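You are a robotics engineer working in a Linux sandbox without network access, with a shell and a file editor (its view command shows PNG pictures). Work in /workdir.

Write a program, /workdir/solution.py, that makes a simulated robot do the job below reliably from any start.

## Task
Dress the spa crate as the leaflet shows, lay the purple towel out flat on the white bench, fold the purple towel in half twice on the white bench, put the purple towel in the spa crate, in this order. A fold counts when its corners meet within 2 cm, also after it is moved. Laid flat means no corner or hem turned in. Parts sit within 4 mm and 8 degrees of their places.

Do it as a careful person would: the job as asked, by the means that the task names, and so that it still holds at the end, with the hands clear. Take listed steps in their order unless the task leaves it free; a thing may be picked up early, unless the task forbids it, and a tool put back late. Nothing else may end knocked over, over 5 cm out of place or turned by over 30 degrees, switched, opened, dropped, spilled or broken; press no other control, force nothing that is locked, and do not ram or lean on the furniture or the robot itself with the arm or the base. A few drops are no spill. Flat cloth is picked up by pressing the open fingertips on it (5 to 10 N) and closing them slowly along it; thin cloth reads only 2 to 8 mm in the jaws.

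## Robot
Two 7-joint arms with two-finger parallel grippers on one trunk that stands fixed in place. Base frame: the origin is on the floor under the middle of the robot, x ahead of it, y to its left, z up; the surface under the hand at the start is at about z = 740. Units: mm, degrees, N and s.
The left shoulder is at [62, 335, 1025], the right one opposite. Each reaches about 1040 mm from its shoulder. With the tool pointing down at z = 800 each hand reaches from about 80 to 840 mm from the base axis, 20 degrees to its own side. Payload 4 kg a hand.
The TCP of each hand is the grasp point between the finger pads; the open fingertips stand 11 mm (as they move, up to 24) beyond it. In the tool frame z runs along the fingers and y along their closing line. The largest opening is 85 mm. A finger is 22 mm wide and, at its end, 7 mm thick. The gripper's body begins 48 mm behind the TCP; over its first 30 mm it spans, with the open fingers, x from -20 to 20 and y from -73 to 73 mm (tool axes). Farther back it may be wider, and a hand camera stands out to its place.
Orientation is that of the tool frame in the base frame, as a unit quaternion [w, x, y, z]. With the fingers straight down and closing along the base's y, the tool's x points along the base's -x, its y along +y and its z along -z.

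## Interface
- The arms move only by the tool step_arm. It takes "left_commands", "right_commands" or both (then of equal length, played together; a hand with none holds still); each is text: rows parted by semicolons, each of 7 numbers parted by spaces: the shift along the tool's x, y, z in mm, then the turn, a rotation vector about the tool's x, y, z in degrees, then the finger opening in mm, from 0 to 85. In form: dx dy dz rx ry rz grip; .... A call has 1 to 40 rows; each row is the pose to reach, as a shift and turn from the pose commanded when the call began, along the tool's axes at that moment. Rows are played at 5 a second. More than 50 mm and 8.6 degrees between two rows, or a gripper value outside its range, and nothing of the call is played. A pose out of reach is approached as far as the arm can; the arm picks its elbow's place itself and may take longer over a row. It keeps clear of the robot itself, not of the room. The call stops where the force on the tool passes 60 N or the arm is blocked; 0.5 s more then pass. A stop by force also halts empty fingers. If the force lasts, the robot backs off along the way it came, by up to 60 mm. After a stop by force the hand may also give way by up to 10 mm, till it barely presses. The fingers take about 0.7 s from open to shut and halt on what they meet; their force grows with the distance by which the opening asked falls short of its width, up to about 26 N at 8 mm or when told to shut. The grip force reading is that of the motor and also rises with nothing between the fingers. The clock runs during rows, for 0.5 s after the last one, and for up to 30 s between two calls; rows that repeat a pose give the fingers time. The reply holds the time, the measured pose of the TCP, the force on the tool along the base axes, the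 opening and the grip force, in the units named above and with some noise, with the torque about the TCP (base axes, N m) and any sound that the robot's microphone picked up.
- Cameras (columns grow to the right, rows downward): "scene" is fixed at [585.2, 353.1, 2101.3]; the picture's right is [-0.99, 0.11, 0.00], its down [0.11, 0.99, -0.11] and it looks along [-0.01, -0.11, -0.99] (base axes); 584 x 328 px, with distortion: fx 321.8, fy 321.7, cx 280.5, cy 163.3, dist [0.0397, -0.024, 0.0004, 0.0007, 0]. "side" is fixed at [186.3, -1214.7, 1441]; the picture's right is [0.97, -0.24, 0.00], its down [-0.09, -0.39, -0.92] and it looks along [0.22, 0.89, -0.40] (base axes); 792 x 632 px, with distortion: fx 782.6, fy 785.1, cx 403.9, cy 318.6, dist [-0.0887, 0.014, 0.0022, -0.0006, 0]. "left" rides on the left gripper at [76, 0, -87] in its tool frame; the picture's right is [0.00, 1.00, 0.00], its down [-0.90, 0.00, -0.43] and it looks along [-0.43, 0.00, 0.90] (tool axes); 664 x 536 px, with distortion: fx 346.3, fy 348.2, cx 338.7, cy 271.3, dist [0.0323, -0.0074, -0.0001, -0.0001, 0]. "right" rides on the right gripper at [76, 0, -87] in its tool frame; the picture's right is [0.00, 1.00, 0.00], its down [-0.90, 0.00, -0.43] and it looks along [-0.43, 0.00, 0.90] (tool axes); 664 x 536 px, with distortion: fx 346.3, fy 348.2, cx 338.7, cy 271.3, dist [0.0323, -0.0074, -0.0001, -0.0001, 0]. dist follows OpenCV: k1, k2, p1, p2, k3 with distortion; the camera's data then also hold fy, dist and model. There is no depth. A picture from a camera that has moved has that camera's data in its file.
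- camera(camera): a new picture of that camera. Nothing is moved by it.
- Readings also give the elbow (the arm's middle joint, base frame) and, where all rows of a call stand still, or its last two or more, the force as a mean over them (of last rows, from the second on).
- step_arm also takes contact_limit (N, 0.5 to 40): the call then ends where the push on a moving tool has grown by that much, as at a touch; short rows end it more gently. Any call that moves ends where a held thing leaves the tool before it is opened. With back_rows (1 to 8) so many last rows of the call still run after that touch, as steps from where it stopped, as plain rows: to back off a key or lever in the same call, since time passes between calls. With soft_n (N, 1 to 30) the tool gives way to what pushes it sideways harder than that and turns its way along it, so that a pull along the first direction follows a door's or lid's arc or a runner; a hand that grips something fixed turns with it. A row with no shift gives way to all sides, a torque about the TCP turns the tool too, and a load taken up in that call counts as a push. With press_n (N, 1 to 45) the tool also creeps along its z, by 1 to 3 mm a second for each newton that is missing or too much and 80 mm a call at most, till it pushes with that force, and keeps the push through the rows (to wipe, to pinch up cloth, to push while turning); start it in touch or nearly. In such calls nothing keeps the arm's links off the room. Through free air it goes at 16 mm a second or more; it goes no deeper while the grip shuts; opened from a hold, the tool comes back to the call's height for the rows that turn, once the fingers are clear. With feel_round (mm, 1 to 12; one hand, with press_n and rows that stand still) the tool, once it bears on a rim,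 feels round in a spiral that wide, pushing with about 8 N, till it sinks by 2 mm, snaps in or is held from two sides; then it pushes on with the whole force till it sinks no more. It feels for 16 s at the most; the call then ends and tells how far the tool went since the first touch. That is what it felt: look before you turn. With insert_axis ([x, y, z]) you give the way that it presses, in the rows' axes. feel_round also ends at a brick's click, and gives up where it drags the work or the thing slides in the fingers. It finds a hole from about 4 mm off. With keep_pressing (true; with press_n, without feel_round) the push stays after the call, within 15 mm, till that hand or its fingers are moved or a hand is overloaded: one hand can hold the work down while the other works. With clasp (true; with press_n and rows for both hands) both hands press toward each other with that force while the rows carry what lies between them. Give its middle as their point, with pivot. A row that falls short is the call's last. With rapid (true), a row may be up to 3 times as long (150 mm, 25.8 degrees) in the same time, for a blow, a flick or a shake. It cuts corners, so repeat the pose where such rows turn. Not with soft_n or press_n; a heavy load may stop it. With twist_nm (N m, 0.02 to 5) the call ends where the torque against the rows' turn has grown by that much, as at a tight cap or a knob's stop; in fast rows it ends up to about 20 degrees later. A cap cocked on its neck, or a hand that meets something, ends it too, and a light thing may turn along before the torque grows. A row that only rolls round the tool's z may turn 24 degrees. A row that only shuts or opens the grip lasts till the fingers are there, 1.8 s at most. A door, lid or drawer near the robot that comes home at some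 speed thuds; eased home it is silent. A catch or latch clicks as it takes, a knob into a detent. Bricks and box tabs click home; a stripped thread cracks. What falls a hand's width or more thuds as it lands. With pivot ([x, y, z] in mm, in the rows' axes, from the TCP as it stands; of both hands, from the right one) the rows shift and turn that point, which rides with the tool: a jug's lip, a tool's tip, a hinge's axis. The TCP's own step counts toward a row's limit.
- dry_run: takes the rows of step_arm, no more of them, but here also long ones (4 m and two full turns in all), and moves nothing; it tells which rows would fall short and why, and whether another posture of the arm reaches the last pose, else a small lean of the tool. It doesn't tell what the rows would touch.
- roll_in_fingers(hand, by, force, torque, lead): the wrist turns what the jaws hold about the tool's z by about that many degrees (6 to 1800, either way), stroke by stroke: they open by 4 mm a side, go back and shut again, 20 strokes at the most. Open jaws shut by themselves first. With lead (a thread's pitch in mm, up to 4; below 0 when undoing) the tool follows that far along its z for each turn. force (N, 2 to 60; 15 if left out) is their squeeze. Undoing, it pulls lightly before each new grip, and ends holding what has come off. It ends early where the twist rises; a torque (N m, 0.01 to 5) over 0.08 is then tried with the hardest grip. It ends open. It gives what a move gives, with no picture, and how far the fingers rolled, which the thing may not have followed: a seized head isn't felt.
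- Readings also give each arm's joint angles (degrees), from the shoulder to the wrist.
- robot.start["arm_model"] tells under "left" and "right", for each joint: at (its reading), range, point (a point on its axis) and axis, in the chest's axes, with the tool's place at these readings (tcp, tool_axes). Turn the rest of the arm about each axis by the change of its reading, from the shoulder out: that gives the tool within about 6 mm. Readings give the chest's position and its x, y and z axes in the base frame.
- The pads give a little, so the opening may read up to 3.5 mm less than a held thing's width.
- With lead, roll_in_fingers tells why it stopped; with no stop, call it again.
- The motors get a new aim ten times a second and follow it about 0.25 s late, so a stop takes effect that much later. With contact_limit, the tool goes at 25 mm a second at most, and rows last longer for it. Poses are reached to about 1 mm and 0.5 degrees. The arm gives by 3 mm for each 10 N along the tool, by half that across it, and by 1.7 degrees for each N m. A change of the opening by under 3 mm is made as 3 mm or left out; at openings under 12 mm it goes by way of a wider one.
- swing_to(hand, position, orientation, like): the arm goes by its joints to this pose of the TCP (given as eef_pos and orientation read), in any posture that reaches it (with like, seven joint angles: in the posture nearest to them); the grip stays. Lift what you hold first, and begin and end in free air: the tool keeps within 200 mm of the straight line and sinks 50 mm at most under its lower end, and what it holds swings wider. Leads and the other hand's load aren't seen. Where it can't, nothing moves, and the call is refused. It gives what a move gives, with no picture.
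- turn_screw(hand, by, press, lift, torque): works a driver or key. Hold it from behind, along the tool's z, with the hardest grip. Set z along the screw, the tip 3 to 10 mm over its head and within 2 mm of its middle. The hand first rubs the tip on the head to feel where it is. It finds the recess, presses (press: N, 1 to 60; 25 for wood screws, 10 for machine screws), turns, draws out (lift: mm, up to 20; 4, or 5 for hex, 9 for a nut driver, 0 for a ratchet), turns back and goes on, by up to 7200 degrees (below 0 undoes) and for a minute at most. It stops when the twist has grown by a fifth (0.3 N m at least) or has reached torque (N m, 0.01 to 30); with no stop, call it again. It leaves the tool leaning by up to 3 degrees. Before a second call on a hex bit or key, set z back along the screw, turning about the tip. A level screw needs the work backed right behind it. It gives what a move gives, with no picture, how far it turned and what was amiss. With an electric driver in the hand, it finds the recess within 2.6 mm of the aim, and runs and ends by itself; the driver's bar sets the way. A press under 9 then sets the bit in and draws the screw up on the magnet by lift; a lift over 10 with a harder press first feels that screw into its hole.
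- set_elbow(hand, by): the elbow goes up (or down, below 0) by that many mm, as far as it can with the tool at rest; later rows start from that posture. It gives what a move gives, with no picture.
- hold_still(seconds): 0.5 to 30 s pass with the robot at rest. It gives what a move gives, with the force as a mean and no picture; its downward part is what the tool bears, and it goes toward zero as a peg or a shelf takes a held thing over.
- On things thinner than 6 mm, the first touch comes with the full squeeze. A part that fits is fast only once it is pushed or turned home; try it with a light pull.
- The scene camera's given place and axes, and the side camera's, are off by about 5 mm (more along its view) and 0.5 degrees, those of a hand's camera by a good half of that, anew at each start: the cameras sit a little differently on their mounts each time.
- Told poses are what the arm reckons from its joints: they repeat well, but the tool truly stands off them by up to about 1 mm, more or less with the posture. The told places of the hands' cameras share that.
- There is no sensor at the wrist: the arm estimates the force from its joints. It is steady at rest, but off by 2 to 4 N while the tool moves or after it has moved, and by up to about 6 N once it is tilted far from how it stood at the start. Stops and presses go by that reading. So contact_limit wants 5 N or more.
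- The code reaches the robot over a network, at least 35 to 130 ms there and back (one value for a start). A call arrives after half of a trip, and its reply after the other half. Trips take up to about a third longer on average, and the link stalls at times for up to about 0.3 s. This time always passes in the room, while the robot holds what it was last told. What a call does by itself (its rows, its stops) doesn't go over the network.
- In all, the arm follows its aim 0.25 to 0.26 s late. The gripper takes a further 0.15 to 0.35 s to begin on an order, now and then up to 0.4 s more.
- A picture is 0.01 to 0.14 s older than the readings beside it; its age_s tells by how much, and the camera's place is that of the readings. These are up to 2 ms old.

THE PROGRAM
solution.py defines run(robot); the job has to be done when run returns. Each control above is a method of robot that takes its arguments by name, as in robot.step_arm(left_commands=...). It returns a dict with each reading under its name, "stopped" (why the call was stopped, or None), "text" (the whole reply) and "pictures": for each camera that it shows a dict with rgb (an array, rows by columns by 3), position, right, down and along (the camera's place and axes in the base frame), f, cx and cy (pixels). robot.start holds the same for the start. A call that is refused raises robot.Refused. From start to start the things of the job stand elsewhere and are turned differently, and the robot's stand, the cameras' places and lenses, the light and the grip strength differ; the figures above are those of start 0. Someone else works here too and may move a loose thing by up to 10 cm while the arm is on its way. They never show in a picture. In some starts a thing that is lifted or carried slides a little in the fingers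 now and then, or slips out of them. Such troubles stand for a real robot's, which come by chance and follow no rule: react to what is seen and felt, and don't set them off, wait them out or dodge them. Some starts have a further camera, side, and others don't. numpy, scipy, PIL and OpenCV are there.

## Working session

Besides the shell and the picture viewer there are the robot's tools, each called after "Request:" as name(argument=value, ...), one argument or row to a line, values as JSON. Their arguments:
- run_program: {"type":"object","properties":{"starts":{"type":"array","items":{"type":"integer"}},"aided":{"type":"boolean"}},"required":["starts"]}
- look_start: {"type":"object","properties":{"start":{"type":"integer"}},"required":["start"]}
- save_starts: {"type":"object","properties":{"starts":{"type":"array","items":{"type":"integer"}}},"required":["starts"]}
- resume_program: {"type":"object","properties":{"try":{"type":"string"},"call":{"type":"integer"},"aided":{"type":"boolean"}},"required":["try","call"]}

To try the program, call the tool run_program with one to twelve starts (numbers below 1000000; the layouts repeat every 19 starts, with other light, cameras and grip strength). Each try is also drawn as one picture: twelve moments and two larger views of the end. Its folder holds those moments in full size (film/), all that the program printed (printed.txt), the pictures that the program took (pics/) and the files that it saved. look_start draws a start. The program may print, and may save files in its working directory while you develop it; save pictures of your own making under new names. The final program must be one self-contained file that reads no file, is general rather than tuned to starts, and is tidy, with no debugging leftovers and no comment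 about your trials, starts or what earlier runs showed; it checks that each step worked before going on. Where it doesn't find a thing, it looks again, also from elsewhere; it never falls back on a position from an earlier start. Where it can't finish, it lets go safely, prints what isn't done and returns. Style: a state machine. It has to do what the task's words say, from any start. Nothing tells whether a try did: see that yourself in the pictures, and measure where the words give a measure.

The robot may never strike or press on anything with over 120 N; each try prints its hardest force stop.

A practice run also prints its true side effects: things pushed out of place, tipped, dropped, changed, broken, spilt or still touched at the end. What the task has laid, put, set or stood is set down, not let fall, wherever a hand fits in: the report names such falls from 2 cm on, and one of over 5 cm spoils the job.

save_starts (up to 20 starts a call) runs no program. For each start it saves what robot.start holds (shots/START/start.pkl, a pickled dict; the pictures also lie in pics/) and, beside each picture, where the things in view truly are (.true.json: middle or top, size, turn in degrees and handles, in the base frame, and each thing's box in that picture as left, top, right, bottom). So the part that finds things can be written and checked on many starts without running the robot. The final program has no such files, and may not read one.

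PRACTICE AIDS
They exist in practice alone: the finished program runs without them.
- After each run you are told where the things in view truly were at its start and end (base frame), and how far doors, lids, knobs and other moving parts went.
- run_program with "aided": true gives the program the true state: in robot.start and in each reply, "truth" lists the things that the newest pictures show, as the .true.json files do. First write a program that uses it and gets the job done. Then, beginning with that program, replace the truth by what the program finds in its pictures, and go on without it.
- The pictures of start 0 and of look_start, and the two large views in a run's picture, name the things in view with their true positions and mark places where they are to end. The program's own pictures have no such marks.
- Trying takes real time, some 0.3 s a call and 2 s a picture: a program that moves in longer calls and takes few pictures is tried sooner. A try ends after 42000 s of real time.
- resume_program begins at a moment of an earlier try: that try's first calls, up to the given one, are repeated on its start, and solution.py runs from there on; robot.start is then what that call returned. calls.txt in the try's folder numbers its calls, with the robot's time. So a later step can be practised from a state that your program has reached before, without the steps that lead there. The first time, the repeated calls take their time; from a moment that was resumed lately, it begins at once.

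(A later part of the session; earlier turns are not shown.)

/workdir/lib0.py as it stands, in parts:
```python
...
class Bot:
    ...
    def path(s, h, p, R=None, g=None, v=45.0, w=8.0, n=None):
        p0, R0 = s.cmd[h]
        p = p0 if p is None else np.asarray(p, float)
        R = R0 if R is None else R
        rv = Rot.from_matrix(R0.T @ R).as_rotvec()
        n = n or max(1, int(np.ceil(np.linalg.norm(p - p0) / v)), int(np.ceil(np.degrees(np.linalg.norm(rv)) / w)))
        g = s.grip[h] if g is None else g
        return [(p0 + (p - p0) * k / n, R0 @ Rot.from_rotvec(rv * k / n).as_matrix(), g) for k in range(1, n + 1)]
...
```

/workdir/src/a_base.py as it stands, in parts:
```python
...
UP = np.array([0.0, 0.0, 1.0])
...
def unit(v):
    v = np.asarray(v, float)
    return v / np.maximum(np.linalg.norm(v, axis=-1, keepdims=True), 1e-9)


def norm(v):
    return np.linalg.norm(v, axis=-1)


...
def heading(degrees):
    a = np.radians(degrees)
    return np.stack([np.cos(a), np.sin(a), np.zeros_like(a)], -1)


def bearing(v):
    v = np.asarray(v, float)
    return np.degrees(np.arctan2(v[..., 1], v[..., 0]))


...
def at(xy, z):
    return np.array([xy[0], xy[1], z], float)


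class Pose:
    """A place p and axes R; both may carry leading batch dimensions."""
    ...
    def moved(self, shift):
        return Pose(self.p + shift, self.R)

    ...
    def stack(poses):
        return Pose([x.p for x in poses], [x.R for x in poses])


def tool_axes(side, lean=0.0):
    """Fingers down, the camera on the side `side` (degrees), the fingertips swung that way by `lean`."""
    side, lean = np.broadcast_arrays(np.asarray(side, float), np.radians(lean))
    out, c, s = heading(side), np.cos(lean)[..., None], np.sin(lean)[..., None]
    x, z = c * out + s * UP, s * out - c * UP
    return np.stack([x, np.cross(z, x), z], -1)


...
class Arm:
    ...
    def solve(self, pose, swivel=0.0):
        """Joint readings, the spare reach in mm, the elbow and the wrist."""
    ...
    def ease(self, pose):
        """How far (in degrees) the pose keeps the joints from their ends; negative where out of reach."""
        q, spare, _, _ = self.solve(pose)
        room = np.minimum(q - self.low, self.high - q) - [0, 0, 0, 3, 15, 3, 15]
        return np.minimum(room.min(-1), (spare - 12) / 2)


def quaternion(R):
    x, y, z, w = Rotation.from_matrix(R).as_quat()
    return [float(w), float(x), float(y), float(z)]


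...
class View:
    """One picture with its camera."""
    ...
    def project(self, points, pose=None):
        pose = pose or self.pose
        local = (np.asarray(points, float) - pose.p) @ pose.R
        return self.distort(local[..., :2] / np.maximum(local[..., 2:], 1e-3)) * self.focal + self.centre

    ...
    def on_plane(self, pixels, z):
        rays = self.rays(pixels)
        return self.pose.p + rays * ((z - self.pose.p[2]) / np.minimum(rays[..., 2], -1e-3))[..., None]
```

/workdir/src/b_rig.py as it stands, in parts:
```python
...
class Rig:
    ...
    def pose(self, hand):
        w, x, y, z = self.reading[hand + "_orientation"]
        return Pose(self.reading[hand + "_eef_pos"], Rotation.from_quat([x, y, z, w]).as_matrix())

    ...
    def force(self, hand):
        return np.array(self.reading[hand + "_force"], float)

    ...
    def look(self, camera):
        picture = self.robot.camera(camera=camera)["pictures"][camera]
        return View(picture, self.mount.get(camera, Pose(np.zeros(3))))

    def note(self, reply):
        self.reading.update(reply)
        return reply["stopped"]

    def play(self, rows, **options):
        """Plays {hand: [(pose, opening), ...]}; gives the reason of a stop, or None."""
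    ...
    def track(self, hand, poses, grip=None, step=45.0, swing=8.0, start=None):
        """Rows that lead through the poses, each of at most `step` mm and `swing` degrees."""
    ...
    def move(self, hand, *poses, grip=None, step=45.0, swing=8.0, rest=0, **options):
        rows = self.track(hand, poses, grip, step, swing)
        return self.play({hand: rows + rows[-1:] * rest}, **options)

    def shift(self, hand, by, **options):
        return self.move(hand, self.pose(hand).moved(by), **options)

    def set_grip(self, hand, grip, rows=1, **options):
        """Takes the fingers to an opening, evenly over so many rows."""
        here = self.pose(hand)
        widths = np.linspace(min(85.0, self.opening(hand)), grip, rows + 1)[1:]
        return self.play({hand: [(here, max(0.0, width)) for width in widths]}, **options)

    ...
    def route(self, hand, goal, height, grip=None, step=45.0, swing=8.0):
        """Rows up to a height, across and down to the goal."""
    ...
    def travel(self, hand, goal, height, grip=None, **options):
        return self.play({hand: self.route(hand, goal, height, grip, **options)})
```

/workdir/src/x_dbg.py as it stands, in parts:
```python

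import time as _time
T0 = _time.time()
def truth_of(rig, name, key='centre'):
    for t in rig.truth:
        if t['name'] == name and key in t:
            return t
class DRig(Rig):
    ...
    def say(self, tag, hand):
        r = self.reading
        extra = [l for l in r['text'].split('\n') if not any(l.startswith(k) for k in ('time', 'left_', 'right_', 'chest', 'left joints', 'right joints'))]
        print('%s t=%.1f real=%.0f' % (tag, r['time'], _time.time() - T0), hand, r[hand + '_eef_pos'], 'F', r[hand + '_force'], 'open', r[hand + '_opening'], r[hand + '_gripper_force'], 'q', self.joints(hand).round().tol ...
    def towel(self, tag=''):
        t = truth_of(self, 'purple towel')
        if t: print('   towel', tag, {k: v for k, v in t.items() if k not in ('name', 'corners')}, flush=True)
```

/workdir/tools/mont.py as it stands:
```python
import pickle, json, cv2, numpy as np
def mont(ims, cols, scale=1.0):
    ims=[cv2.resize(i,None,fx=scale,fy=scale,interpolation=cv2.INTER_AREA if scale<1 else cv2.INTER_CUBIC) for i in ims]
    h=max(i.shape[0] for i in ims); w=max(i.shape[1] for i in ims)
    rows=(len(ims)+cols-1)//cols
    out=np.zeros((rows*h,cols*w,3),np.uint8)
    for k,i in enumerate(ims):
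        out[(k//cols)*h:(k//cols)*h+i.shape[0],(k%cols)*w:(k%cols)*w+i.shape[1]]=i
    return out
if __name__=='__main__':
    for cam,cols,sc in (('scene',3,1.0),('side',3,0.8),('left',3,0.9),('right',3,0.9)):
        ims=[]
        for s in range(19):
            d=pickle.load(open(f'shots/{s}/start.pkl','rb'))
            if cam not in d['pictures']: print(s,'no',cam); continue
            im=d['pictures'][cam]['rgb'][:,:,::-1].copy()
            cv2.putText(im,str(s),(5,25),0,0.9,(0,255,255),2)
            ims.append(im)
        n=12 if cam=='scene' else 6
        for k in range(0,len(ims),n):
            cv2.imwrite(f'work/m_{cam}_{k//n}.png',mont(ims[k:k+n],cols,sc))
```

View /workdir/work/a.png

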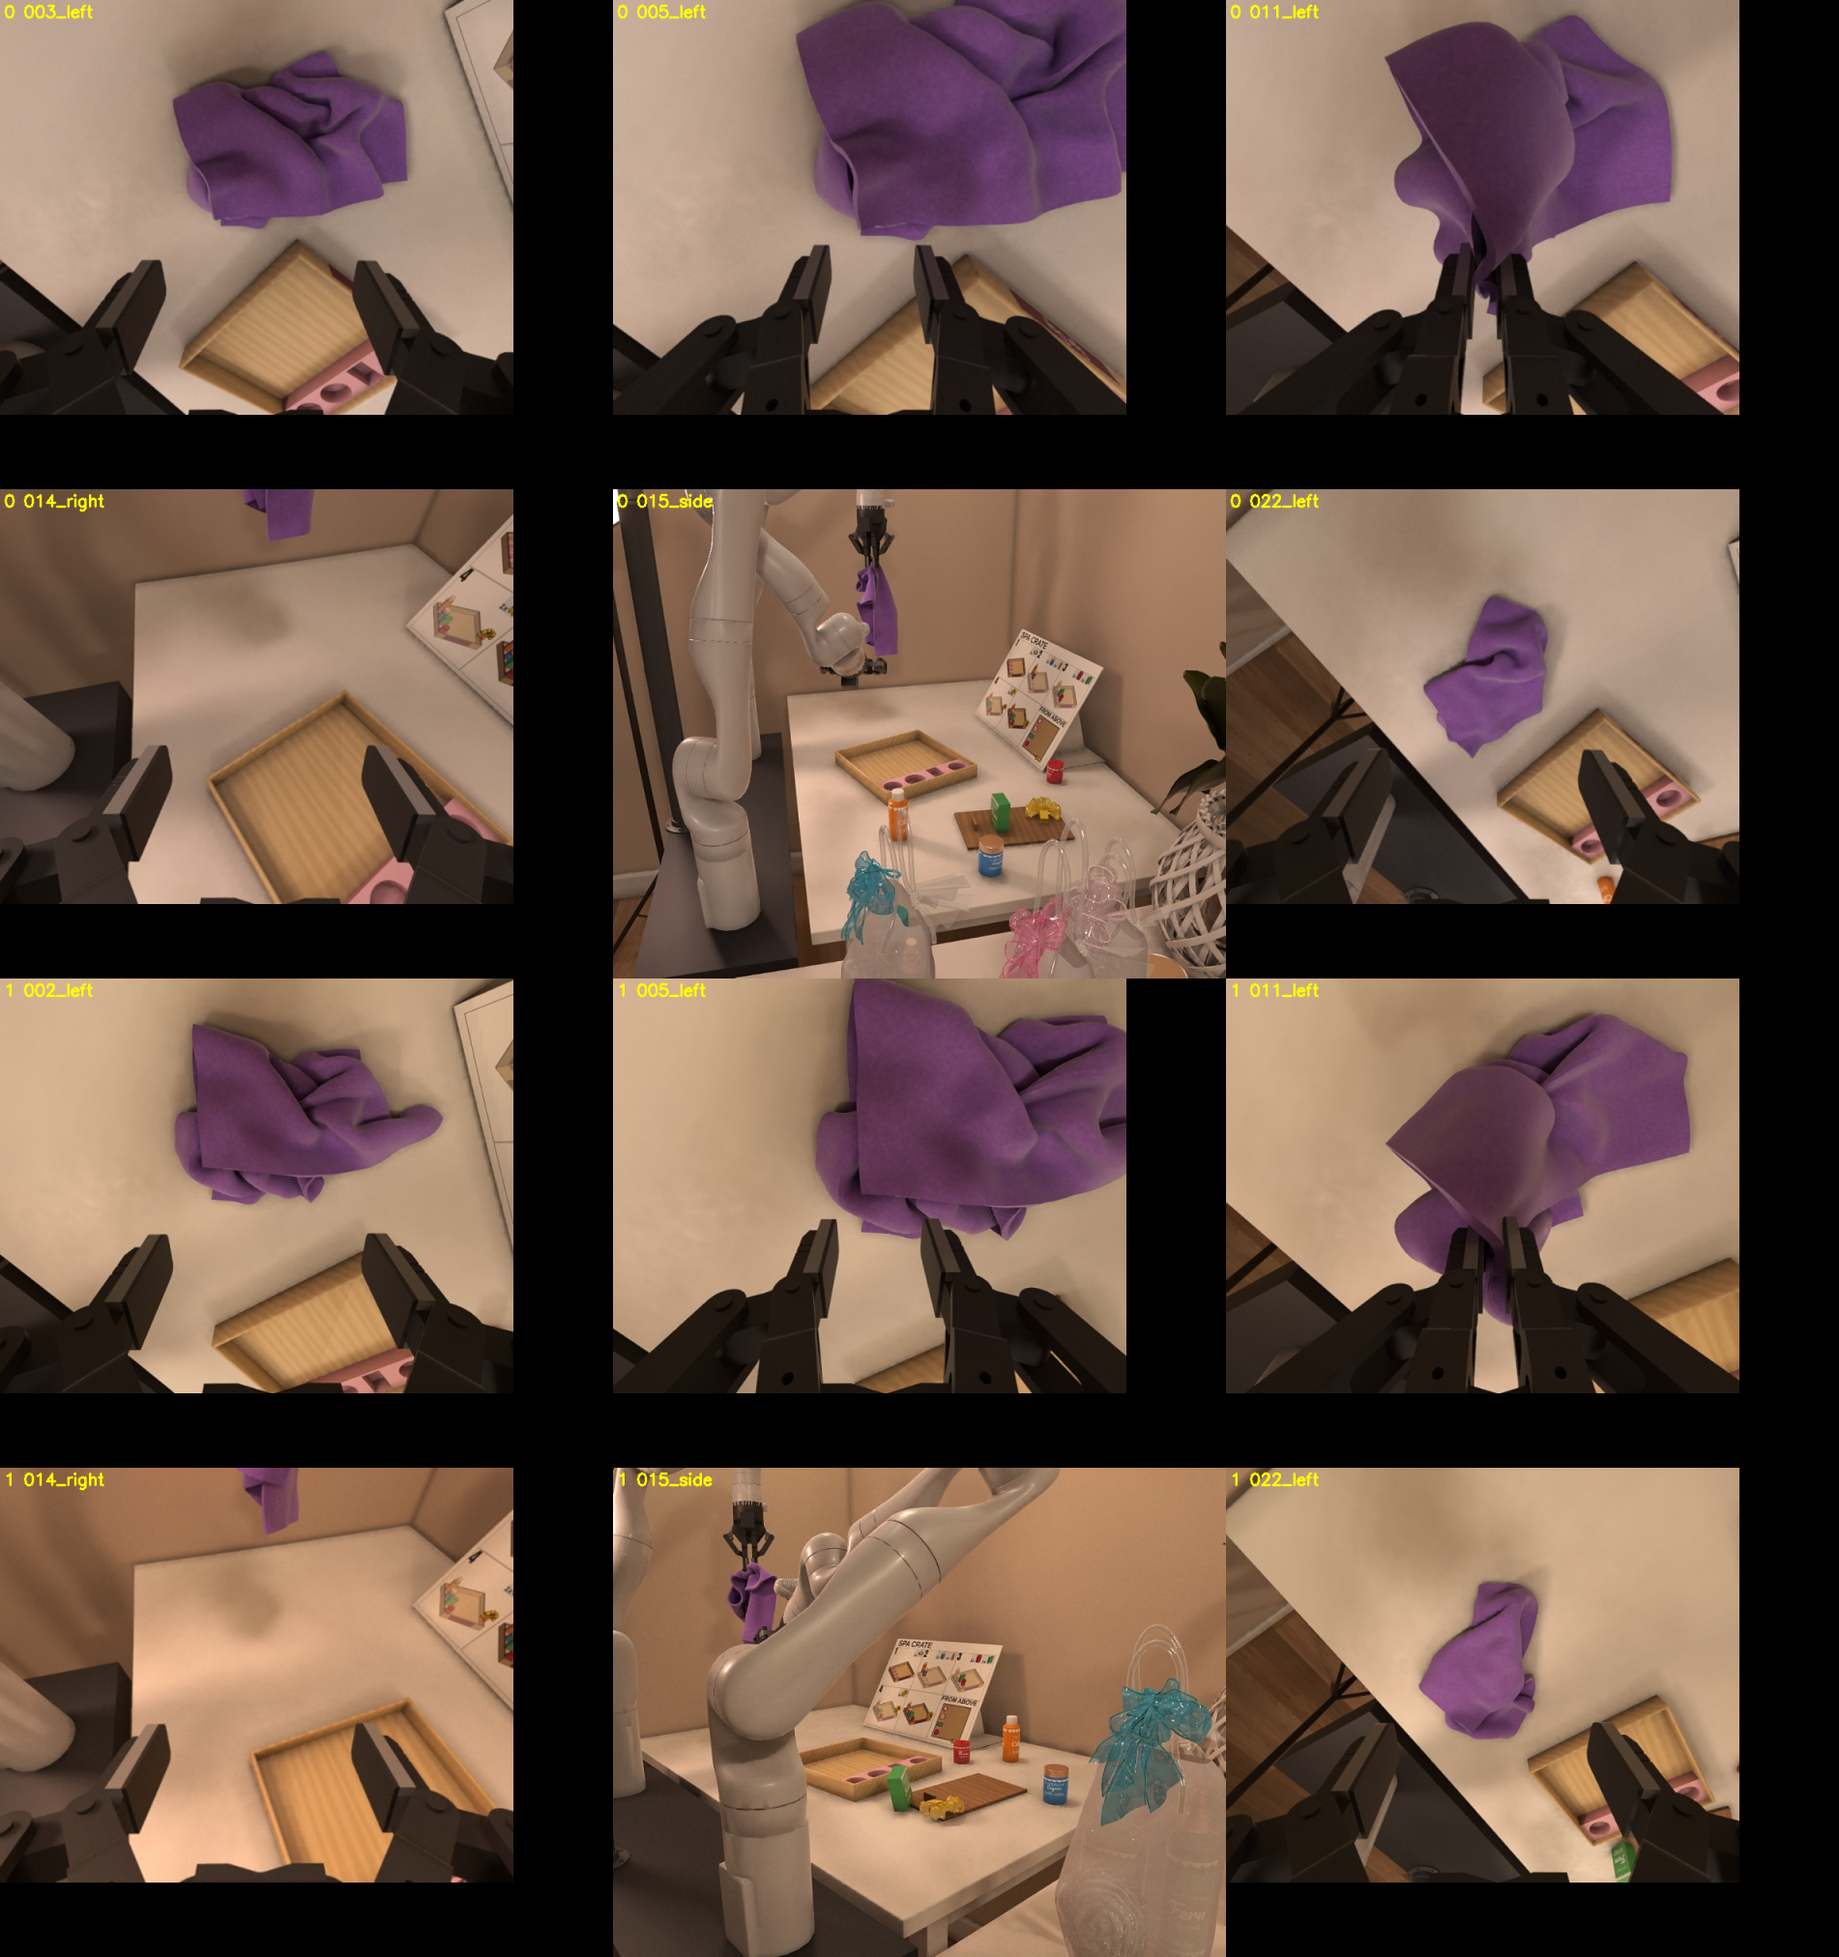

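```bash
cd /workdir; cat > tools/t_col.py <<'E'
import pickle,sys,json
exec(open('src/a_base.py').read())
sys.path.insert(0,'tools')
from mont import mont
# chromaticity scatter: u=log(R/G), v=log(B/G) relative to the bench
tiles=[]
for cam in ('left','right','scene'):
    H=np.zeros((400,400,3)); N=np.zeros((400,400))
    W=[]
    for s in range(19):
        d=pickle.load(open(f'shots/{s}/start.pkl','rb'))
        v=View(d['pictures'][cam])
        g=np.stack(np.meshgrid(np.arange(v.size[0]),np.arange(v.size[1])),-1).astype(float)
        P=v.on_plane(g,740.)
        ok=(P[...,0]>220)&(P[...,0]<950)&(P[...,1]>-380)&(P[...,1]<760)
        if cam!='scene': ok[320:]=False
        if ok.sum()<20000: continue
        im=cv2.GaussianBlur(v.rgb.astype(np.float32),(0,0),0.8)+4
        L=np.log(im)
        u,w=L[...,0]-L[...,1],L[...,2]-L[...,1]
        b=ok&(im[...,1]>np.percentile(im[...,1][ok],60))
        u0,w0=np.median(u[b]),np.median(w[b]); W.append((round(float(u0),2),round(float(w0),2),int(np.median(im[...,1][b]))))
        i=np.clip(((u-u0)[ok]+1.2)*130,0,399).astype(int); j=np.clip((1.2-(w-w0)[ok])*130,0,399).astype(int)
        np.add.at(H,(j,i),v.rgb[ok]); np.add.at(N,(j,i),1)
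    print(cam,W)
    t=(H/np.maximum(N,1)[...,None]*np.clip(np.log1p(N)/3,0,1.3)[...,None]).clip(0,255).astype(np.uint8)[...,::-1].copy()
    for k in np.arange(-1,2.1,.5):
        cv2.line(t,(int((k+1.2)*130),0),(int((k+1.2)*130),399),(90,90,90) if k else (200,200,200)); cv2.line(t,(0,int((1.2+k)*130)),(399,int((1.2+k)*130)),(90,90,90) if k else (200,200,200))
    tiles.append(t)
cv2.imwrite('work/a.png',mont(tiles,3,1.3))
E
python3 tools/t_col.py
```

```text
left [(0.14, -0.13, 155), (0.18, -0.21, 171), (0.15, -0.14, 187), (0.14, -0.15, 176), (0.21, -0.21, 167), (0.19, -0.2, 152), (0.19, -0.17, 190), (0.22, -0.19, 157), (0.17, -0.15, 198), (0.18, -0.16, 167), (0.22, -0.17, 193), (0.19, -0.17, 141), (0.2, -0.18, 166), (0.15, -0.13, 163), (0.17, -0.15, 148), (0.15, -0.15, 161), (0.12, -0.15, 172), (0.14, -0.14, 200), (0.18, -0.16, 162)]
right [(0.18, -0.14, 157), (0.24, -0.23, 170), (0.18, -0.15, 151), (0.18, -0.19, 168), (0.17, -0.15, 183), (0.22, -0.19, 168), (0.2, -0.16, 170), (0.19, -0.18, 148), (0.16, -0.17, 211), (0.2, -0.16, 172), (0.19, -0.18, 214), (0.19, -0.18, 172), (0.23, -0.21, 200), (0.16, -0.15, 180), (0.17, -0.15, 169), (0.15, -0.16, 156), (0.15, -0.17, 187), (0.12, -0.11, 201), (0.19, -0.13, 163)]
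scene [(0.15, -0.15, 164), (0.15, -0.18, 144), (0.18, -0.15, 169), (0.18, -0.18, 160), (0.2, -0.17, 160), (0.2, -0.19, 186), (0.12, -0.12, 173), (0.17, -0.17, 179), (0.18, -0.16, 200), (0.22, -0.18, 161), (0.16, -0.17, 219), (0.19, -0.21, 162), (0.18, -0.17, 160), (0.16, -0.13, 176), (0.14, -0.12, 157), (0.16, -0.13, 161), (0.15, -0.19, 193), (0.18, -0.15, 195), (0.19, -0.14, 152)]
```

View /workdir/work/a.png

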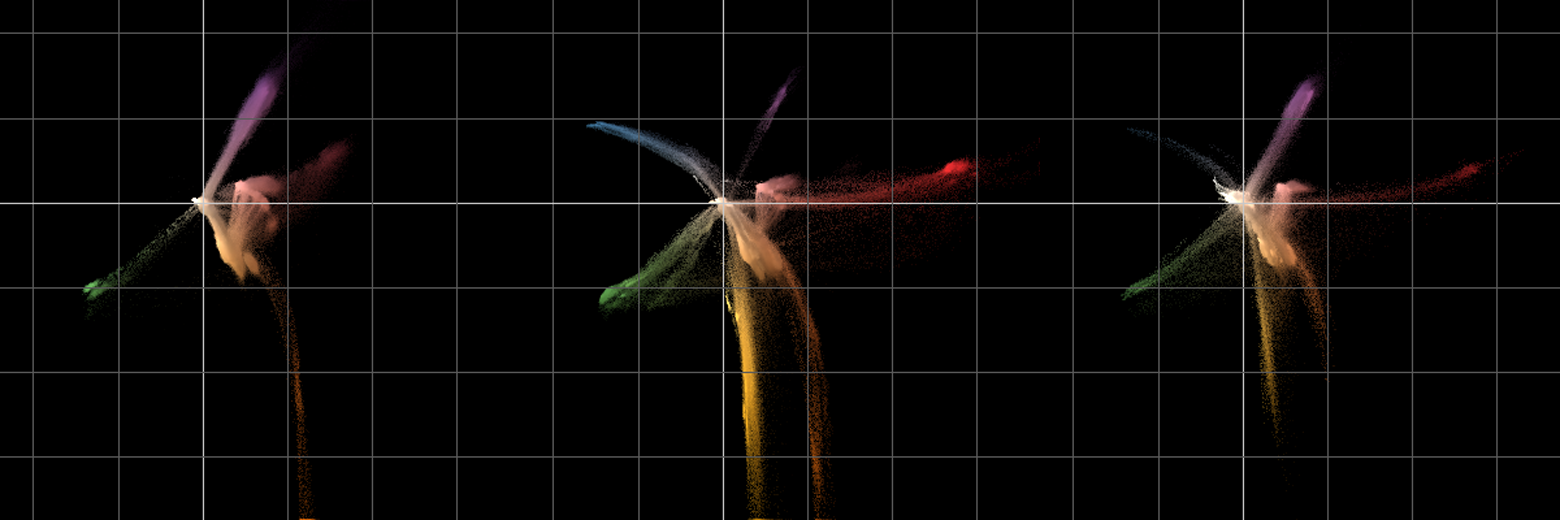

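```bash
cd /workdir; cat > src/c_see.py <<'E'


# ---------------------------------------------------------------- colours and maps

def tip_reach(opening):
    """How far the fingertips stand beyond the TCP."""
    return 24.2 - 57.15 + np.sqrt(57.15 ** 2 - (opening / 2 - 5.5) ** 2)


def box_corners(low, high):
    return np.array([[x, y, z] for x in (low[0], high[0]) for y in (low[1], high[1]) for z in (low[2], high[2])], float)


def tints(rgb):
    """Redness and blueness (log ratios to green) against the white bench."""
    level = np.log(cv2.GaussianBlur(rgb.astype(np.float32), (0, 0), 0.7) + 4)
    red, blue = level[..., 0] - level[..., 1], level[..., 2] - level[..., 1]
    pale = (np.hypot(red - 0.17, blue + 0.16) < 0.11) & (rgb[..., 1] > 110)
    white = (np.median(red[pale]), np.median(blue[pale])) if pale.mean() > 0.05 else (0.17, -0.16)
    return red - white[0], blue - white[1]


def purple(view):
    red, blue = tints(view.rgb)
    return (blue > 0.27) & (red > 0) & (red < blue) & (view.rgb.max(-1) > 14)


class Grid:
    """A top view of part of the bench: rows run along x, columns along y."""

    def __init__(self, low, high, cell):
        self.low, self.cell = np.array(low, float), cell
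        axes = [np.arange(a, b, cell) for a, b in zip(low, high)]
        self.xy = np.stack(np.meshgrid(*axes, indexing="ij"), -1)

    def draw(self, view, image, z):
        pixels = view.project(np.dstack([self.xy, np.full(self.xy.shape[:2], z)])).astype(np.float32)
        return cv2.remap(image, pixels[..., 0], pixels[..., 1], cv2.INTER_LINEAR)

    def index(self, xy):
        return (np.asarray(xy)[..., :2] - self.low) / self.cell

    def place(self, index):
        return self.low + np.asarray(index) * self.cell
E
python3 - <<'E'
import json
ids={}
for s in range(19):
    t=json.load(open(f'/workdir/shots/{s}/pics/000_scene.true.json'))
    c=t['things'][0]['centre']; ids[s]=c[:2]
open('/workdir/src/x_ids.py','w').write('LAYOUTS = %r\ndef layout_of(rig):\n    c = truth_of(rig, "spa crate")["centre"][:2]\n    return min(LAYOUTS, key=lambda s: norm(np.array(LAYOUTS[s]) - c))\n'%ids)
E
python3 - <<'E'
import re
s=open('/workdir/src/x_dbg.py').read()
s=s.replace("import time as _time\n","import time as _time\n_LOG = open('log.txt', 'a')\ndef log(*a, **k):\n    print(*a, file=_LOG, flush=True)\n").replace("        print('%s t=","        log('%s t=").replace("if t: print(","if t: log(").replace("r['stopped'] or '', *extra","*[e[:90] for e in extra]")
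open('/workdir/src/x_dbg.py','w').write(s)
E
cat > src/x_cl.py <<'E'

L, R = 'left', 'right'
G = Grid((150, 150), (850, 850), 1.0)
def ortho(rig, v, name):
    im = G.draw(v, v.rgb, 743.)[..., ::-1].copy()
    t = truth_of(rig, 'purple towel')
    if t:
        for n, c in enumerate(t['own_corners']):
            i = G.index(c).astype(int)
            cv2.circle(im, (int(i[1]), int(i[0])), 3, (0, 255, 0), 1); cv2.putText(im, '%d z%d' % (n, c[2] - 740), (int(i[1]) + 4, int(i[0])), 0, 0.5, (0, 255, 0), 1)
    cv2.imwrite('o_%s.png' % name, im[::1, ::1])
    return G.draw(v, purple(v).astype(np.float32), 743.) > 0.5
def bisector(mask, c):
    near = mask & (norm(G.xy - c[:2]) < 35)
    return unit(at(G.xy[near].mean(0) - c[:2], 0)) if near.sum() > 20 else np.array([1., 0, 0])
def canon(rig, hand, pose):
    q = rig.arms[hand].solve(pose)[0]
    rig.note(rig.robot.swing_to(hand=hand, position=pose.p.tolist(), orientation=quaternion(pose.R), like=q.tolist()))
def pinch_pose(rig, hand, p, closing, w):
    """tool with y along closing, least lean"""
    best = None
    for side in (bearing(closing) + 90, bearing(closing) - 90):
        for lean in range(-15, 51, 5):
            Rm = tool_axes(side, lean)
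            P = Pose(at(p, 740 + 11 * abs(np.sin(np.radians(lean)))) - tip_reach(w) * Rm[:, 2], Rm)
            e = min(rig.arms[hand].ease(P), rig.arms[hand].ease(P.moved([0, 0, 100])))
            sc = min(e, 12) * 10 - abs(lean) - 0.02 * abs(rig.arms[hand].solve(P)[0][6])
            if best is None or sc > best[0]: best = (sc, P, side, lean, e)
    log('pinch pose', hand, p.round(), best[2:])
    return best[1]
def pinch(rig, plan, depth):
    """plan: hand -> (pose with the tips on the bench, opening)"""
    rig.play({h: rig.route(h, P.moved([0, 0, 25]), 880, grip=w) for h, (P, w) in plan.items()})
    rig.play({h: rig.track(h, [P.moved([0, 0, 8]), P.moved([0, 0, 3 - depth])], step=6) + [(P.moved([0, 0, 3 - depth]), w)] for h, (P, w) in plan.items()})
    for h in plan: rig.say('pressed', h)
    rows = {}
    for h, (P, w) in plan.items():
        here = rig.pose(h)
        rows[h] = [(here.moved(-(tip_reach(g) - tip_reach(w)) * P.R[:, 2] + [0, 0, 0.05 * k]), g) for k, g in enumerate(np.linspace(w, 0, 7)[1:])]
        rows[h] += rows[h][-1:]
    rig.play(rows)
    for h in plan: rig.say('shut', h)
VIEW = Pose([440, 500, 1150], tool_axes(20, 15))
PARK = Pose([330, -60, 1050], tool_axes(45, 10))
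E
cat > exp.py <<'E'
def run(robot):
    rig = DRig(robot)
    n = layout_of(rig)
    var, depth = n % 2, (2.0, 3.5)[(n // 2) % 2]
    log('layout', n, 'var', var, 'depth', depth)
    canon(rig, L, VIEW); rig.say('canon', L)
    canon(rig, R, PARK); rig.say('canon', R)
    m = ortho(rig, rig.look(L), '0'); rig.towel()
    def spot(hand, c, m):
        d = bisector(m, c)
        if var == 0: return pinch_pose(rig, hand, c + 22 * d, np.cross(UP, d), 30), 30
        return pinch_pose(rig, hand, c + 12 * d, d, 40), 40
    k = np.array(truth_of(rig, 'purple towel')['own_corners'])
    pinch(rig, {L: spot(L, k[2], m)}, depth)
    rig.look(L)
    rig.shift(L, [0, 0, 60], step=20)
    rig.travel(L, Pose([360, 410, 1230], tool_axes(30, 25)), 0, step=35)
    rig.say('hang', L); rig.look('side'); rig.towel('hang')
    end = Pose([630, 640, 775], tool_axes(30, 0))
    rig.move(L, Pose([340, 380, 1185], tool_axes(30, 25)), Pose([500, 520, 900], tool_axes(30, 10)), end, step=35, rest=1)
    rig.say('laid', L)
    rig.set_grip(L, 40)
    rig.travel(L, VIEW, 850, grip=85)
    m = ortho(rig, rig.look(L), '1'); rig.towel('kite')
    k = np.array(truth_of(rig, 'purple towel')['own_corners'])
    d = unit(k[2] - k[0])
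    pinch(rig, {L: spot(L, k[2], m), R: spot(R, k[0], m)}, depth)
    PL, PR = rig.pose(L), rig.pose(R)
    rig.play({L: rig.track(L, [PL.moved([0, 0, 50])], step=20), R: rig.track(R, [PR.moved([0, 0, 50])], step=20)})
    a = np.array([300., 330, 1000]); u = heading(55.); w = heading(-35.)
    span = 385
    rig.play({L: rig.route(L, Pose(a + u * span - w * 40, tool_axes(55, 10)), 0, step=25), R: rig.route(R, Pose(a - w * 40, tool_axes(55, 30)), 0, step=25)})
    rig.say('tri', L); rig.say('tri', R); rig.look('side'); rig.towel('tri')
    for s in range(4):
        rig.play({L: rig.track(L, [rig.pose(L).moved(u * 10)], step=10) * 3})
        rig.say('stretch', L); rig.say('stretch', R)
        if rig.force(R) @ u - rig.force(L) @ u > 10: break
    rig.look(L); rig.look(R); rig.towel('tri')
E
cat src/a_base.py src/b_rig.py src/c_see.py src/x_dbg.py src/x_ids.py src/x_cl.py exp.py > solution.py
```

```text
(no output)
```

Request:
run_program(
  starts=[0,3,5,6,8,10,13,15],
  aided=true,
)

```text
start 0: the program ran to its end; ended at 73 s after 26 calls; force stops 0; side effects: guest towel is still touched; picture: runs/005_start0/film.png
truly, at the start (base frame, mm): spa crate middle [465.0, 143.0, 758.0], turned 110.0 degrees; citrus lotion bottle middle [389.0, -158.0, 795.0], turned -134.0 degrees; bath salts jar middle [537.0, -316.0, 774.0], turned -156.0 degrees; guest soap middle [604.0, -182.0, 782.0], turned -92.0 degrees; red votive candle middle [814.0, -5.0, 765.0], turned 92.0 degrees; yellow clip bow middle [713.0, -162.0, 761.0], turned 162.0 degrees; purple towel middle [573.0, 425.0, 761.0], its own corners [[469.0, 380.0, 745.0], [573.0, 347.0, 745.0], [685.0, 324.0, 746.0], [488.0, 408.0, 794.0]], 28% lying open; white bench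 top [588.0, 190.0, 740.0], turned -90.0 degrees; spa crate top [455.0, 171.0, 745.0], turned 110.0 degrees; spa crate leaflet middle [875.0, 261.0, 873.0], turned -84.0 degrees
truly, at the end (base frame, mm): spa crate middle [465.0, 143.0, 758.0], turned 110.0 degrees; citrus lotion bottle middle [389.0, -158.0, 795.0], turned -134.0 degrees; bath salts jar middle [537.0, -316.0, 774.0], turned -156.0 degrees; guest soap middle [604.0, -182.0, 782.0], turned -92.0 degrees; red votive candle middle [814.0, -5.0, 765.0], turned 92.0 degrees; yellow clip bow middle [713.0, -162.0, 761.0], turned 162.0 degrees; purple towel middle [389.0, 528.0, 888.0], its own corners [[266.0, 350.0, 988.0], [307.0, 471.0, 743.0], [527.0, 722.0, 985.0], [441.0, 475.0, 906.0]], 31% lying open; white bench top [588.0, 190.0, 740.0], turned -90.0 degrees; spa crate top [455.0, 171.0, 745.0], turned 110.0 degrees

start 3: the program ran to its end; ended at 64 s after 26 calls; force stops 0; side effects: guest towel is still touched; picture: runs/005_start3/film.png
truly, at the start (base frame, mm): spa crate middle [651.0, 79.0, 758.0], turned 90.0 degrees; citrus lotion bottle middle [755.0, -160.0, 795.0], turned 143.0 degrees; bath salts jar middle [494.0, -299.0, 763.0], turned 7.0 degrees; guest soap middle [390.0, 45.0, 774.0], turned -88.0 degrees; red votive candle middle [713.0, -283.0, 765.0], turned 96.0 degrees; yellow clip bow middle [446.0, -121.0, 761.0], turned -153.0 degrees; purple towel middle [633.0, 405.0, 759.0], its own corners [[519.0, 386.0, 745.0], [604.0, 336.0, 744.0], [734.0, 266.0, 743.0], [549.0, 428.0, 800.0]], 29% lying open; white bench top [588.0, 190.0, 740.0], turned -90.0 degrees; spa crate top [651.0, 109.0, 745.0], turned 90.0 degrees; spa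 goods board middle [492.0, -172.0, 753.0], turned -80.0 degrees
truly, at the end (base frame, mm): spa crate middle [651.0, 79.0, 758.0], turned 90.0 degrees; citrus lotion bottle middle [755.0, -160.0, 795.0], turned 143.0 degrees; bath salts jar middle [494.0, -299.0, 763.0], turned 7.0 degrees; guest soap middle [390.0, 45.0, 774.0], turned -88.0 degrees; red votive candle middle [713.0, -283.0, 765.0], turned 96.0 degrees; yellow clip bow middle [446.0, -121.0, 761.0], turned -153.0 degrees; purple towel middle [333.0, 407.0, 832.0], its own corners [[282.0, 431.0, 843.0], [262.0, 410.0, 907.0], [493.0, 508.0, 748.0], [338.0, 374.0, 817.0]], 24% lying open; white bench top [588.0, 190.0, 740.0], turned -90.0 degrees; spa crate top [651.0, 109.0, 745.0], turned 90.0 degrees

start 5: the program ran to its end; ended at 60 s after 26 calls; force stops 0; side effects: none; picture: runs/005_start5/film.png
truly, at the start (base frame, mm): spa crate middle [538.0, 99.0, 758.0], turned -170.0 degrees; citrus lotion bottle middle [817.0, -119.0, 795.0], turned -86.0 degrees; bath salts jar middle [507.0, -303.0, 774.0], turned -117.0 degrees; guest soap middle [748.0, -211.0, 753.0], turned 119.0 degrees; red votive candle middle [599.0, -242.0, 773.0], turned 50.0 degrees; yellow clip bow middle [410.0, -170.0, 753.0], turned -28.0 degrees; purple towel middle [524.0, 422.0, 761.0], its own corners [[434.0, 364.0, 745.0], [543.0, 347.0, 746.0], [653.0, 344.0, 746.0], [454.0, 388.0, 809.0]], 27% lying open; white bench top [588.0, 190.0, 740.0], turned -90.0 degrees; spa crate top [508.0, 94.0, 745.0], turned -170.0 degrees; spa goods board middle [574.0, -174.0, 753.0], turned -90.0 degrees; spa crate leaflet middle [842.0, 230.0, 873.0], turned -88.0 degrees
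truly, at the end (base frame, mm): spa crate middle [538.0, 99.0, 758.0], turned -170.0 degrees; citrus lotion bottle middle [817.0, -119.0, 795.0], turned -86.0 degrees; bath salts jar middle [507.0, -303.0, 774.0], turned -117.0 degrees; guest soap middle [748.0, -211.0, 753.0], turned 119.0 degrees; red votive candle middle [599.0, -242.0, 773.0], turned 50.0 degrees; yellow clip bow middle [410.0, -170.0, 753.0], turned -28.0 degrees; purple towel middle [465.0, 508.0, 750.0], its own corners [[400.0, 408.0, 745.0], [425.0, 345.0, 744.0], [669.0, 629.0, 760.0], [509.0, 420.0, 752.0]], 45% lying open; white bench top [588.0, 190.0, 740.0], turned -90.0 degrees; spa crate top [508.0, 94.0, 745.0], turned -170.0 degrees

start 6: the program ran to its end; ended at 88 s after 26 calls; force stops 0; side effects: guest towel is still touched; picture: runs/005_start6/film.png
truly, at the start (base frame, mm): spa crate middle [567.0, 72.0, 758.0], turned 86.0 degrees; citrus lotion bottle middle [577.0, -231.0, 803.0], turned 145.0 degrees; bath salts jar middle [707.0, -215.0, 782.0], turned -74.0 degrees; guest soap middle [717.0, -339.0, 774.0], turned 52.0 degrees; red votive candle middle [496.0, -279.0, 765.0], turned -77.0 degrees; yellow clip bow middle [828.0, -115.0, 753.0], turned 54.0 degrees; purple towel middle [601.0, 453.0, 761.0], its own corners [[499.0, 402.0, 745.0], [607.0, 373.0, 747.0], [726.0, 360.0, 747.0], [523.0, 429.0, 789.0]], 28% lying open; white bench top [588.0, 190.0, 740.0], turned -90.0 degrees; spa crate top [570.0, 102.0, 745.0], turned 86.0 degrees; tulle frill middle [339.0, -638.0, 971.0]; tulle frill middle [338.0, -669.0, 975.0]; fern gift bag back handle middle [317.0, -650.0, 1009.0], turned -90.0 degrees; lilac gift bag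 back handle middle [545.0, -727.0, 1002.0], turned -91.0 degrees; peony gift bag back handle middle [472.0, -755.0, 1022.0], turned -92.0 degrees; lilac gift bag front handle middle [510.0, -736.0, 997.0], turned -89.0 degrees; lilac gift bow middle [492.0, -754.0, 1000.0], turned -89.0 degrees
truly, at the end (base frame, mm): spa crate middle [567.0, 72.0, 758.0], turned 86.0 degrees; citrus lotion bottle middle [577.0, -231.0, 803.0], turned 145.0 degrees; bath salts jar middle [707.0, -215.0, 782.0], turned -74.0 degrees; guest soap middle [717.0, -339.0, 774.0], turned 52.0 degrees; red votive candle middle [496.0, -279.0, 765.0], turned -77.0 degrees; yellow clip bow middle [828.0, -115.0, 753.0], turned 54.0 degrees; purple towel middle [461.0, 587.0, 808.0], its own corners [[444.0, 354.0, 743.0], [350.0, 565.0, 743.0], [521.0, 716.0, 1000.0], [501.0, 736.0, 762.0]], 44% lying open; white bench top [588.0, 190.0, 740.0], turned -90.0 degrees; spa crate top [570.0, 102.0, 745.0], turned 86.0 degrees

start 8: the program ran to its end; ended at 65 s after 26 calls; force stops 0; side effects: guest towel is still touched; picture: runs/005_start8/film.png
truly, at the start (base frame, mm): spa crate middle [499.0, 97.0, 758.0], turned -168.0 degrees; citrus lotion bottle middle [772.0, -220.0, 795.0], turned -117.0 degrees; bath salts jar middle [371.0, -160.0, 774.0], turned -128.0 degrees; guest soap middle [643.0, -95.0, 774.0], turned -12.0 degrees; red votive candle middle [587.0, -321.0, 760.0], turned -7.0 degrees; yellow clip bow middle [669.0, -173.0, 761.0], turned 85.0 degrees; purple towel middle [621.0, 445.0, 760.0], its own corners [[511.0, 452.0, 743.0], [581.0, 376.0, 747.0], [682.0, 303.0, 743.0], [550.0, 483.0, 803.0]], 26% lying open; white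 bench top [588.0, 190.0, 740.0], turned -90.0 degrees; spa crate top [469.0, 91.0, 745.0], turned -168.0 degrees; tulle frill middle [339.0, -638.0, 971.0]; lilac gift bag back handle middle [545.0, -727.0, 1002.0], turned -91.0 degrees; lilac gift bag front handle middle [510.0, -736.0, 997.0], turned -89.0 degrees; tulle frill middle [337.0, -670.0, 975.0]; fern gift bag back handle middle [317.0, -650.0, 1009.0], turned -90.0 degrees; peony gift bag back handle middle [472.0, -755.0, 1022.0], turned -92.0 degrees; lilac gift bow middle [492.0, -754.0, 1000.0], turned -89.0 degrees
truly, at the end (base frame, mm): spa crate middle [499.0, 97.0, 758.0], turned -168.0 degrees; citrus lotion bottle middle [772.0, -220.0, 795.0], turned -117.0 degrees; bath salts jar middle [371.0, -160.0, 774.0], turned -128.0 degrees; guest soap middle [643.0, -95.0, 774.0], turned -12.0 degrees; red votive candle middle [587.0, -321.0, 760.0], turned -7.0 degrees; yellow clip bow middle [669.0, -173.0, 761.0], turned 85.0 degrees; purple towel middle [371.0, 505.0, 927.0], its own corners [[244.0, 338.0, 918.0], [330.0, 425.0, 785.0], [525.0, 720.0, 988.0], [429.0, 567.0, 789.0]], 16% lying open; white bench top [588.0, 190.0, 740.0], turned -90.0 degrees; spa crate top [469.0, 91.0, 745.0], turned -168.0 degrees

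start 10: the program ran to its end; ended at 61 s after 26 calls; force stops 2, the hardest at 78 N; side effects: guest towel is still touched; picture: runs/005_start10/film.png
truly, at the start (base frame, mm): spa crate middle [634.0, 65.0, 758.0], turned 102.0 degrees; citrus lotion bottle middle [414.0, -167.0, 795.0], turned 102.0 degrees; bath salts jar middle [584.0, -155.0, 782.0], turned -16.0 degrees; guest soap middle [489.0, -275.0, 774.0], turned 145.0 degrees; red votive candle middle [805.0, -183.0, 765.0], turned 175.0 degrees; yellow clip bow middle [671.0, -267.0, 758.0], turned 91.0 degrees; purple towel middle [620.0, 432.0, 762.0], its own corners [[528.0, 359.0, 746.0], [640.0, 362.0, 745.0], [761.0, 372.0, 746.0], [538.0, 406.0, 779.0]], 28% lying open; white bench top [588.0, 190.0, 740.0], turned -90.0 degrees; spa crate top [627.0, 95.0, 745.0], turned 102.0 degrees; tulle frill middle [339.0, -638.0, 971.0]; tulle frill middle [338.0, -669.0, 975.0]; lilac gift bag front handle middle [510.0, -736.0, 997.0], turned -89.0 degrees; lilac gift bag back handle middle [545.0, -727.0, 1002.0], turned -91.0 degrees; fern gift bag back handle middle [317.0, -650.0, 1009.0], turned -90.0 degrees; peony gift bag back handle middle [472.0, -755.0, 1022.0], turned -92.0 degrees; lilac gift bow middle [492.0, -754.0, 1000.0], turned -89.0 degrees
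truly, at the end (base frame, mm): spa crate middle [634.0, 65.0, 758.0], turned 102.0 degrees; citrus lotion bottle middle [414.0, -167.0, 795.0], turned 102.0 degrees; bath salts jar middle [584.0, -155.0, 782.0], turned -16.0 degrees; guest soap middle [489.0, -275.0, 774.0], turned 145.0 degrees; red votive candle middle [805.0, -183.0, 765.0], turned 175.0 degrees; yellow clip bow middle [671.0, -267.0, 758.0], turned 91.0 degrees; purple towel middle [494.0, 671.0, 827.0], its own corners [[484.0, 563.0, 745.0], [545.0, 624.0, 766.0], [534.0, 724.0, 830.0], [513.0, 666.0, 799.0]], 18% lying open; white bench top [588.0, 190.0, 740.0], turned -90.0 degrees; spa crate top [627.0, 95.0, 745.0], turned 102.0 degrees

start 13: the program ran to its end; ended at 56 s after 23 calls; force stops 0; side effects: guest towel is still touched; picture: runs/005_start13/film.png
truly, at the start (base frame, mm): spa crate middle [438.0, 106.0, 758.0], turned 150.0 degrees; citrus lotion bottle middle [676.0, -143.0, 803.0], turned -93.0 degrees; bath salts jar middle [780.0, -297.0, 774.0], turned -167.0 degrees; guest soap middle [429.0, -221.0, 774.0], turned -79.0 degrees; red votive candle middle [583.0, -347.0, 765.0], turned -174.0 degrees; yellow clip bow middle [789.0, -156.0, 753.0], turned -46.0 degrees; purple towel middle [623.0, 454.0, 762.0], its own corners [[538.0, 374.0, 746.0], [651.0, 383.0, 744.0], [772.0, 407.0, 747.0], [551.0, 434.0, 776.0]], 28% lying open; white bench top [588.0, 190.0, 740.0], turned -90.0 degrees; spa crate top [412.0, 122.0, 745.0], turned 150.0 degrees; tulle frill middle [339.0, -638.0, 971.0]; fern gift bag back handle middle [317.0, -650.0, 1009.0], turned -90.0 degrees; peony gift bag back handle middle [472.0, -755.0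, 1022.0], turned -92.0 degrees; tulle frill middle [337.0, -670.0, 975.0]; lilac gift bag back handle middle [545.0, -727.0, 1002.0], turned -91.0 degrees; lilac gift bag front handle middle [510.0, -736.0, 997.0], turned -89.0 degrees; lilac gift bow middle [492.0, -754.0, 1000.0], turned -89.0 degrees
truly, at the end (base frame, mm): spa crate middle [438.0, 106.0, 758.0], turned 150.0 degrees; citrus lotion bottle middle [676.0, -143.0, 803.0], turned -93.0 degrees; bath salts jar middle [780.0, -297.0, 774.0], turned -167.0 degrees; guest soap middle [429.0, -221.0, 774.0], turned -79.0 degrees; red votive candle middle [583.0, -347.0, 765.0], turned -174.0 degrees; yellow clip bow middle [789.0, -156.0, 753.0], turned -46.0 degrees; purple towel middle [340.0, 456.0, 932.0], its own corners [[309.0, 358.0, 787.0], [283.0, 325.0, 927.0], [495.0, 673.0, 979.0], [370.0, 443.0, 914.0]], 21% lying open; white bench top [588.0, 190.0, 740.0], turned -90.0 degrees; spa crate top [412.0, 122.0, 745.0], turned 150.0 degrees

start 15: the program ran to its end; ended at 60 s after 26 calls; force stops 0; side effects: none; picture: runs/005_start15/film.png
truly, at the start (base frame, mm): spa crate middle [540.0, 124.0, 758.0], turned 170.0 degrees; citrus lotion bottle middle [709.0, -228.0, 803.0], turned 46.0 degrees; bath salts jar middle [508.0, -293.0, 774.0], turned -170.0 degrees; guest soap middle [589.0, -115.0, 782.0], turned -39.0 degrees; red votive candle middle [671.0, -59.0, 760.0], turned -178.0 degrees; yellow clip bow middle [497.0, -109.0, 761.0], turned 1.0 degrees; purple towel middle [601.0, 403.0, 761.0], its own corners [[495.0, 362.0, 745.0], [597.0, 324.0, 745.0], [706.0, 294.0, 748.0], [519.0, 389.0, 801.0]], 28% lying open; white bench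 top [588.0, 190.0, 740.0], turned -90.0 degrees; spa crate top [510.0, 130.0, 745.0], turned 170.0 degrees; tulle frill middle [339.0, -638.0, 971.0]; lilac gift bag back handle middle [545.0, -727.0, 1002.0], turned -91.0 degrees; lilac gift bag front handle middle [510.0, -736.0, 997.0], turned -89.0 degrees; fern gift bag back handle middle [317.0, -650.0, 1009.0], turned -90.0 degrees; peony gift bag back handle middle [472.0, -755.0, 1022.0], turned -92.0 degrees; tulle frill middle [337.0, -670.0, 975.0]; lilac gift bow middle [492.0, -754.0, 1000.0], turned -89.0 degrees
truly, at the end (base frame, mm): spa crate middle [540.0, 124.0, 758.0], turned 170.0 degrees; citrus lotion bottle middle [709.0, -228.0, 803.0], turned 46.0 degrees; bath salts jar middle [508.0, -293.0, 774.0], turned -170.0 degrees; guest soap middle [589.0, -115.0, 782.0], turned -39.0 degrees; red votive candle middle [671.0, -59.0, 760.0], turned -178.0 degrees; yellow clip bow middle [497.0, -109.0, 761.0], turned 1.0 degrees; purple towel middle [463.0, 493.0, 752.0], its own corners [[340.0, 434.0, 743.0], [390.0, 384.0, 770.0], [645.0, 651.0, 757.0], [512.0, 425.0, 768.0]], 42% lying open; white bench top [588.0, 190.0, 740.0], turned -90.0 degrees; spa crate top [510.0, 130.0, 745.0], turned 170.0 degrees
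```

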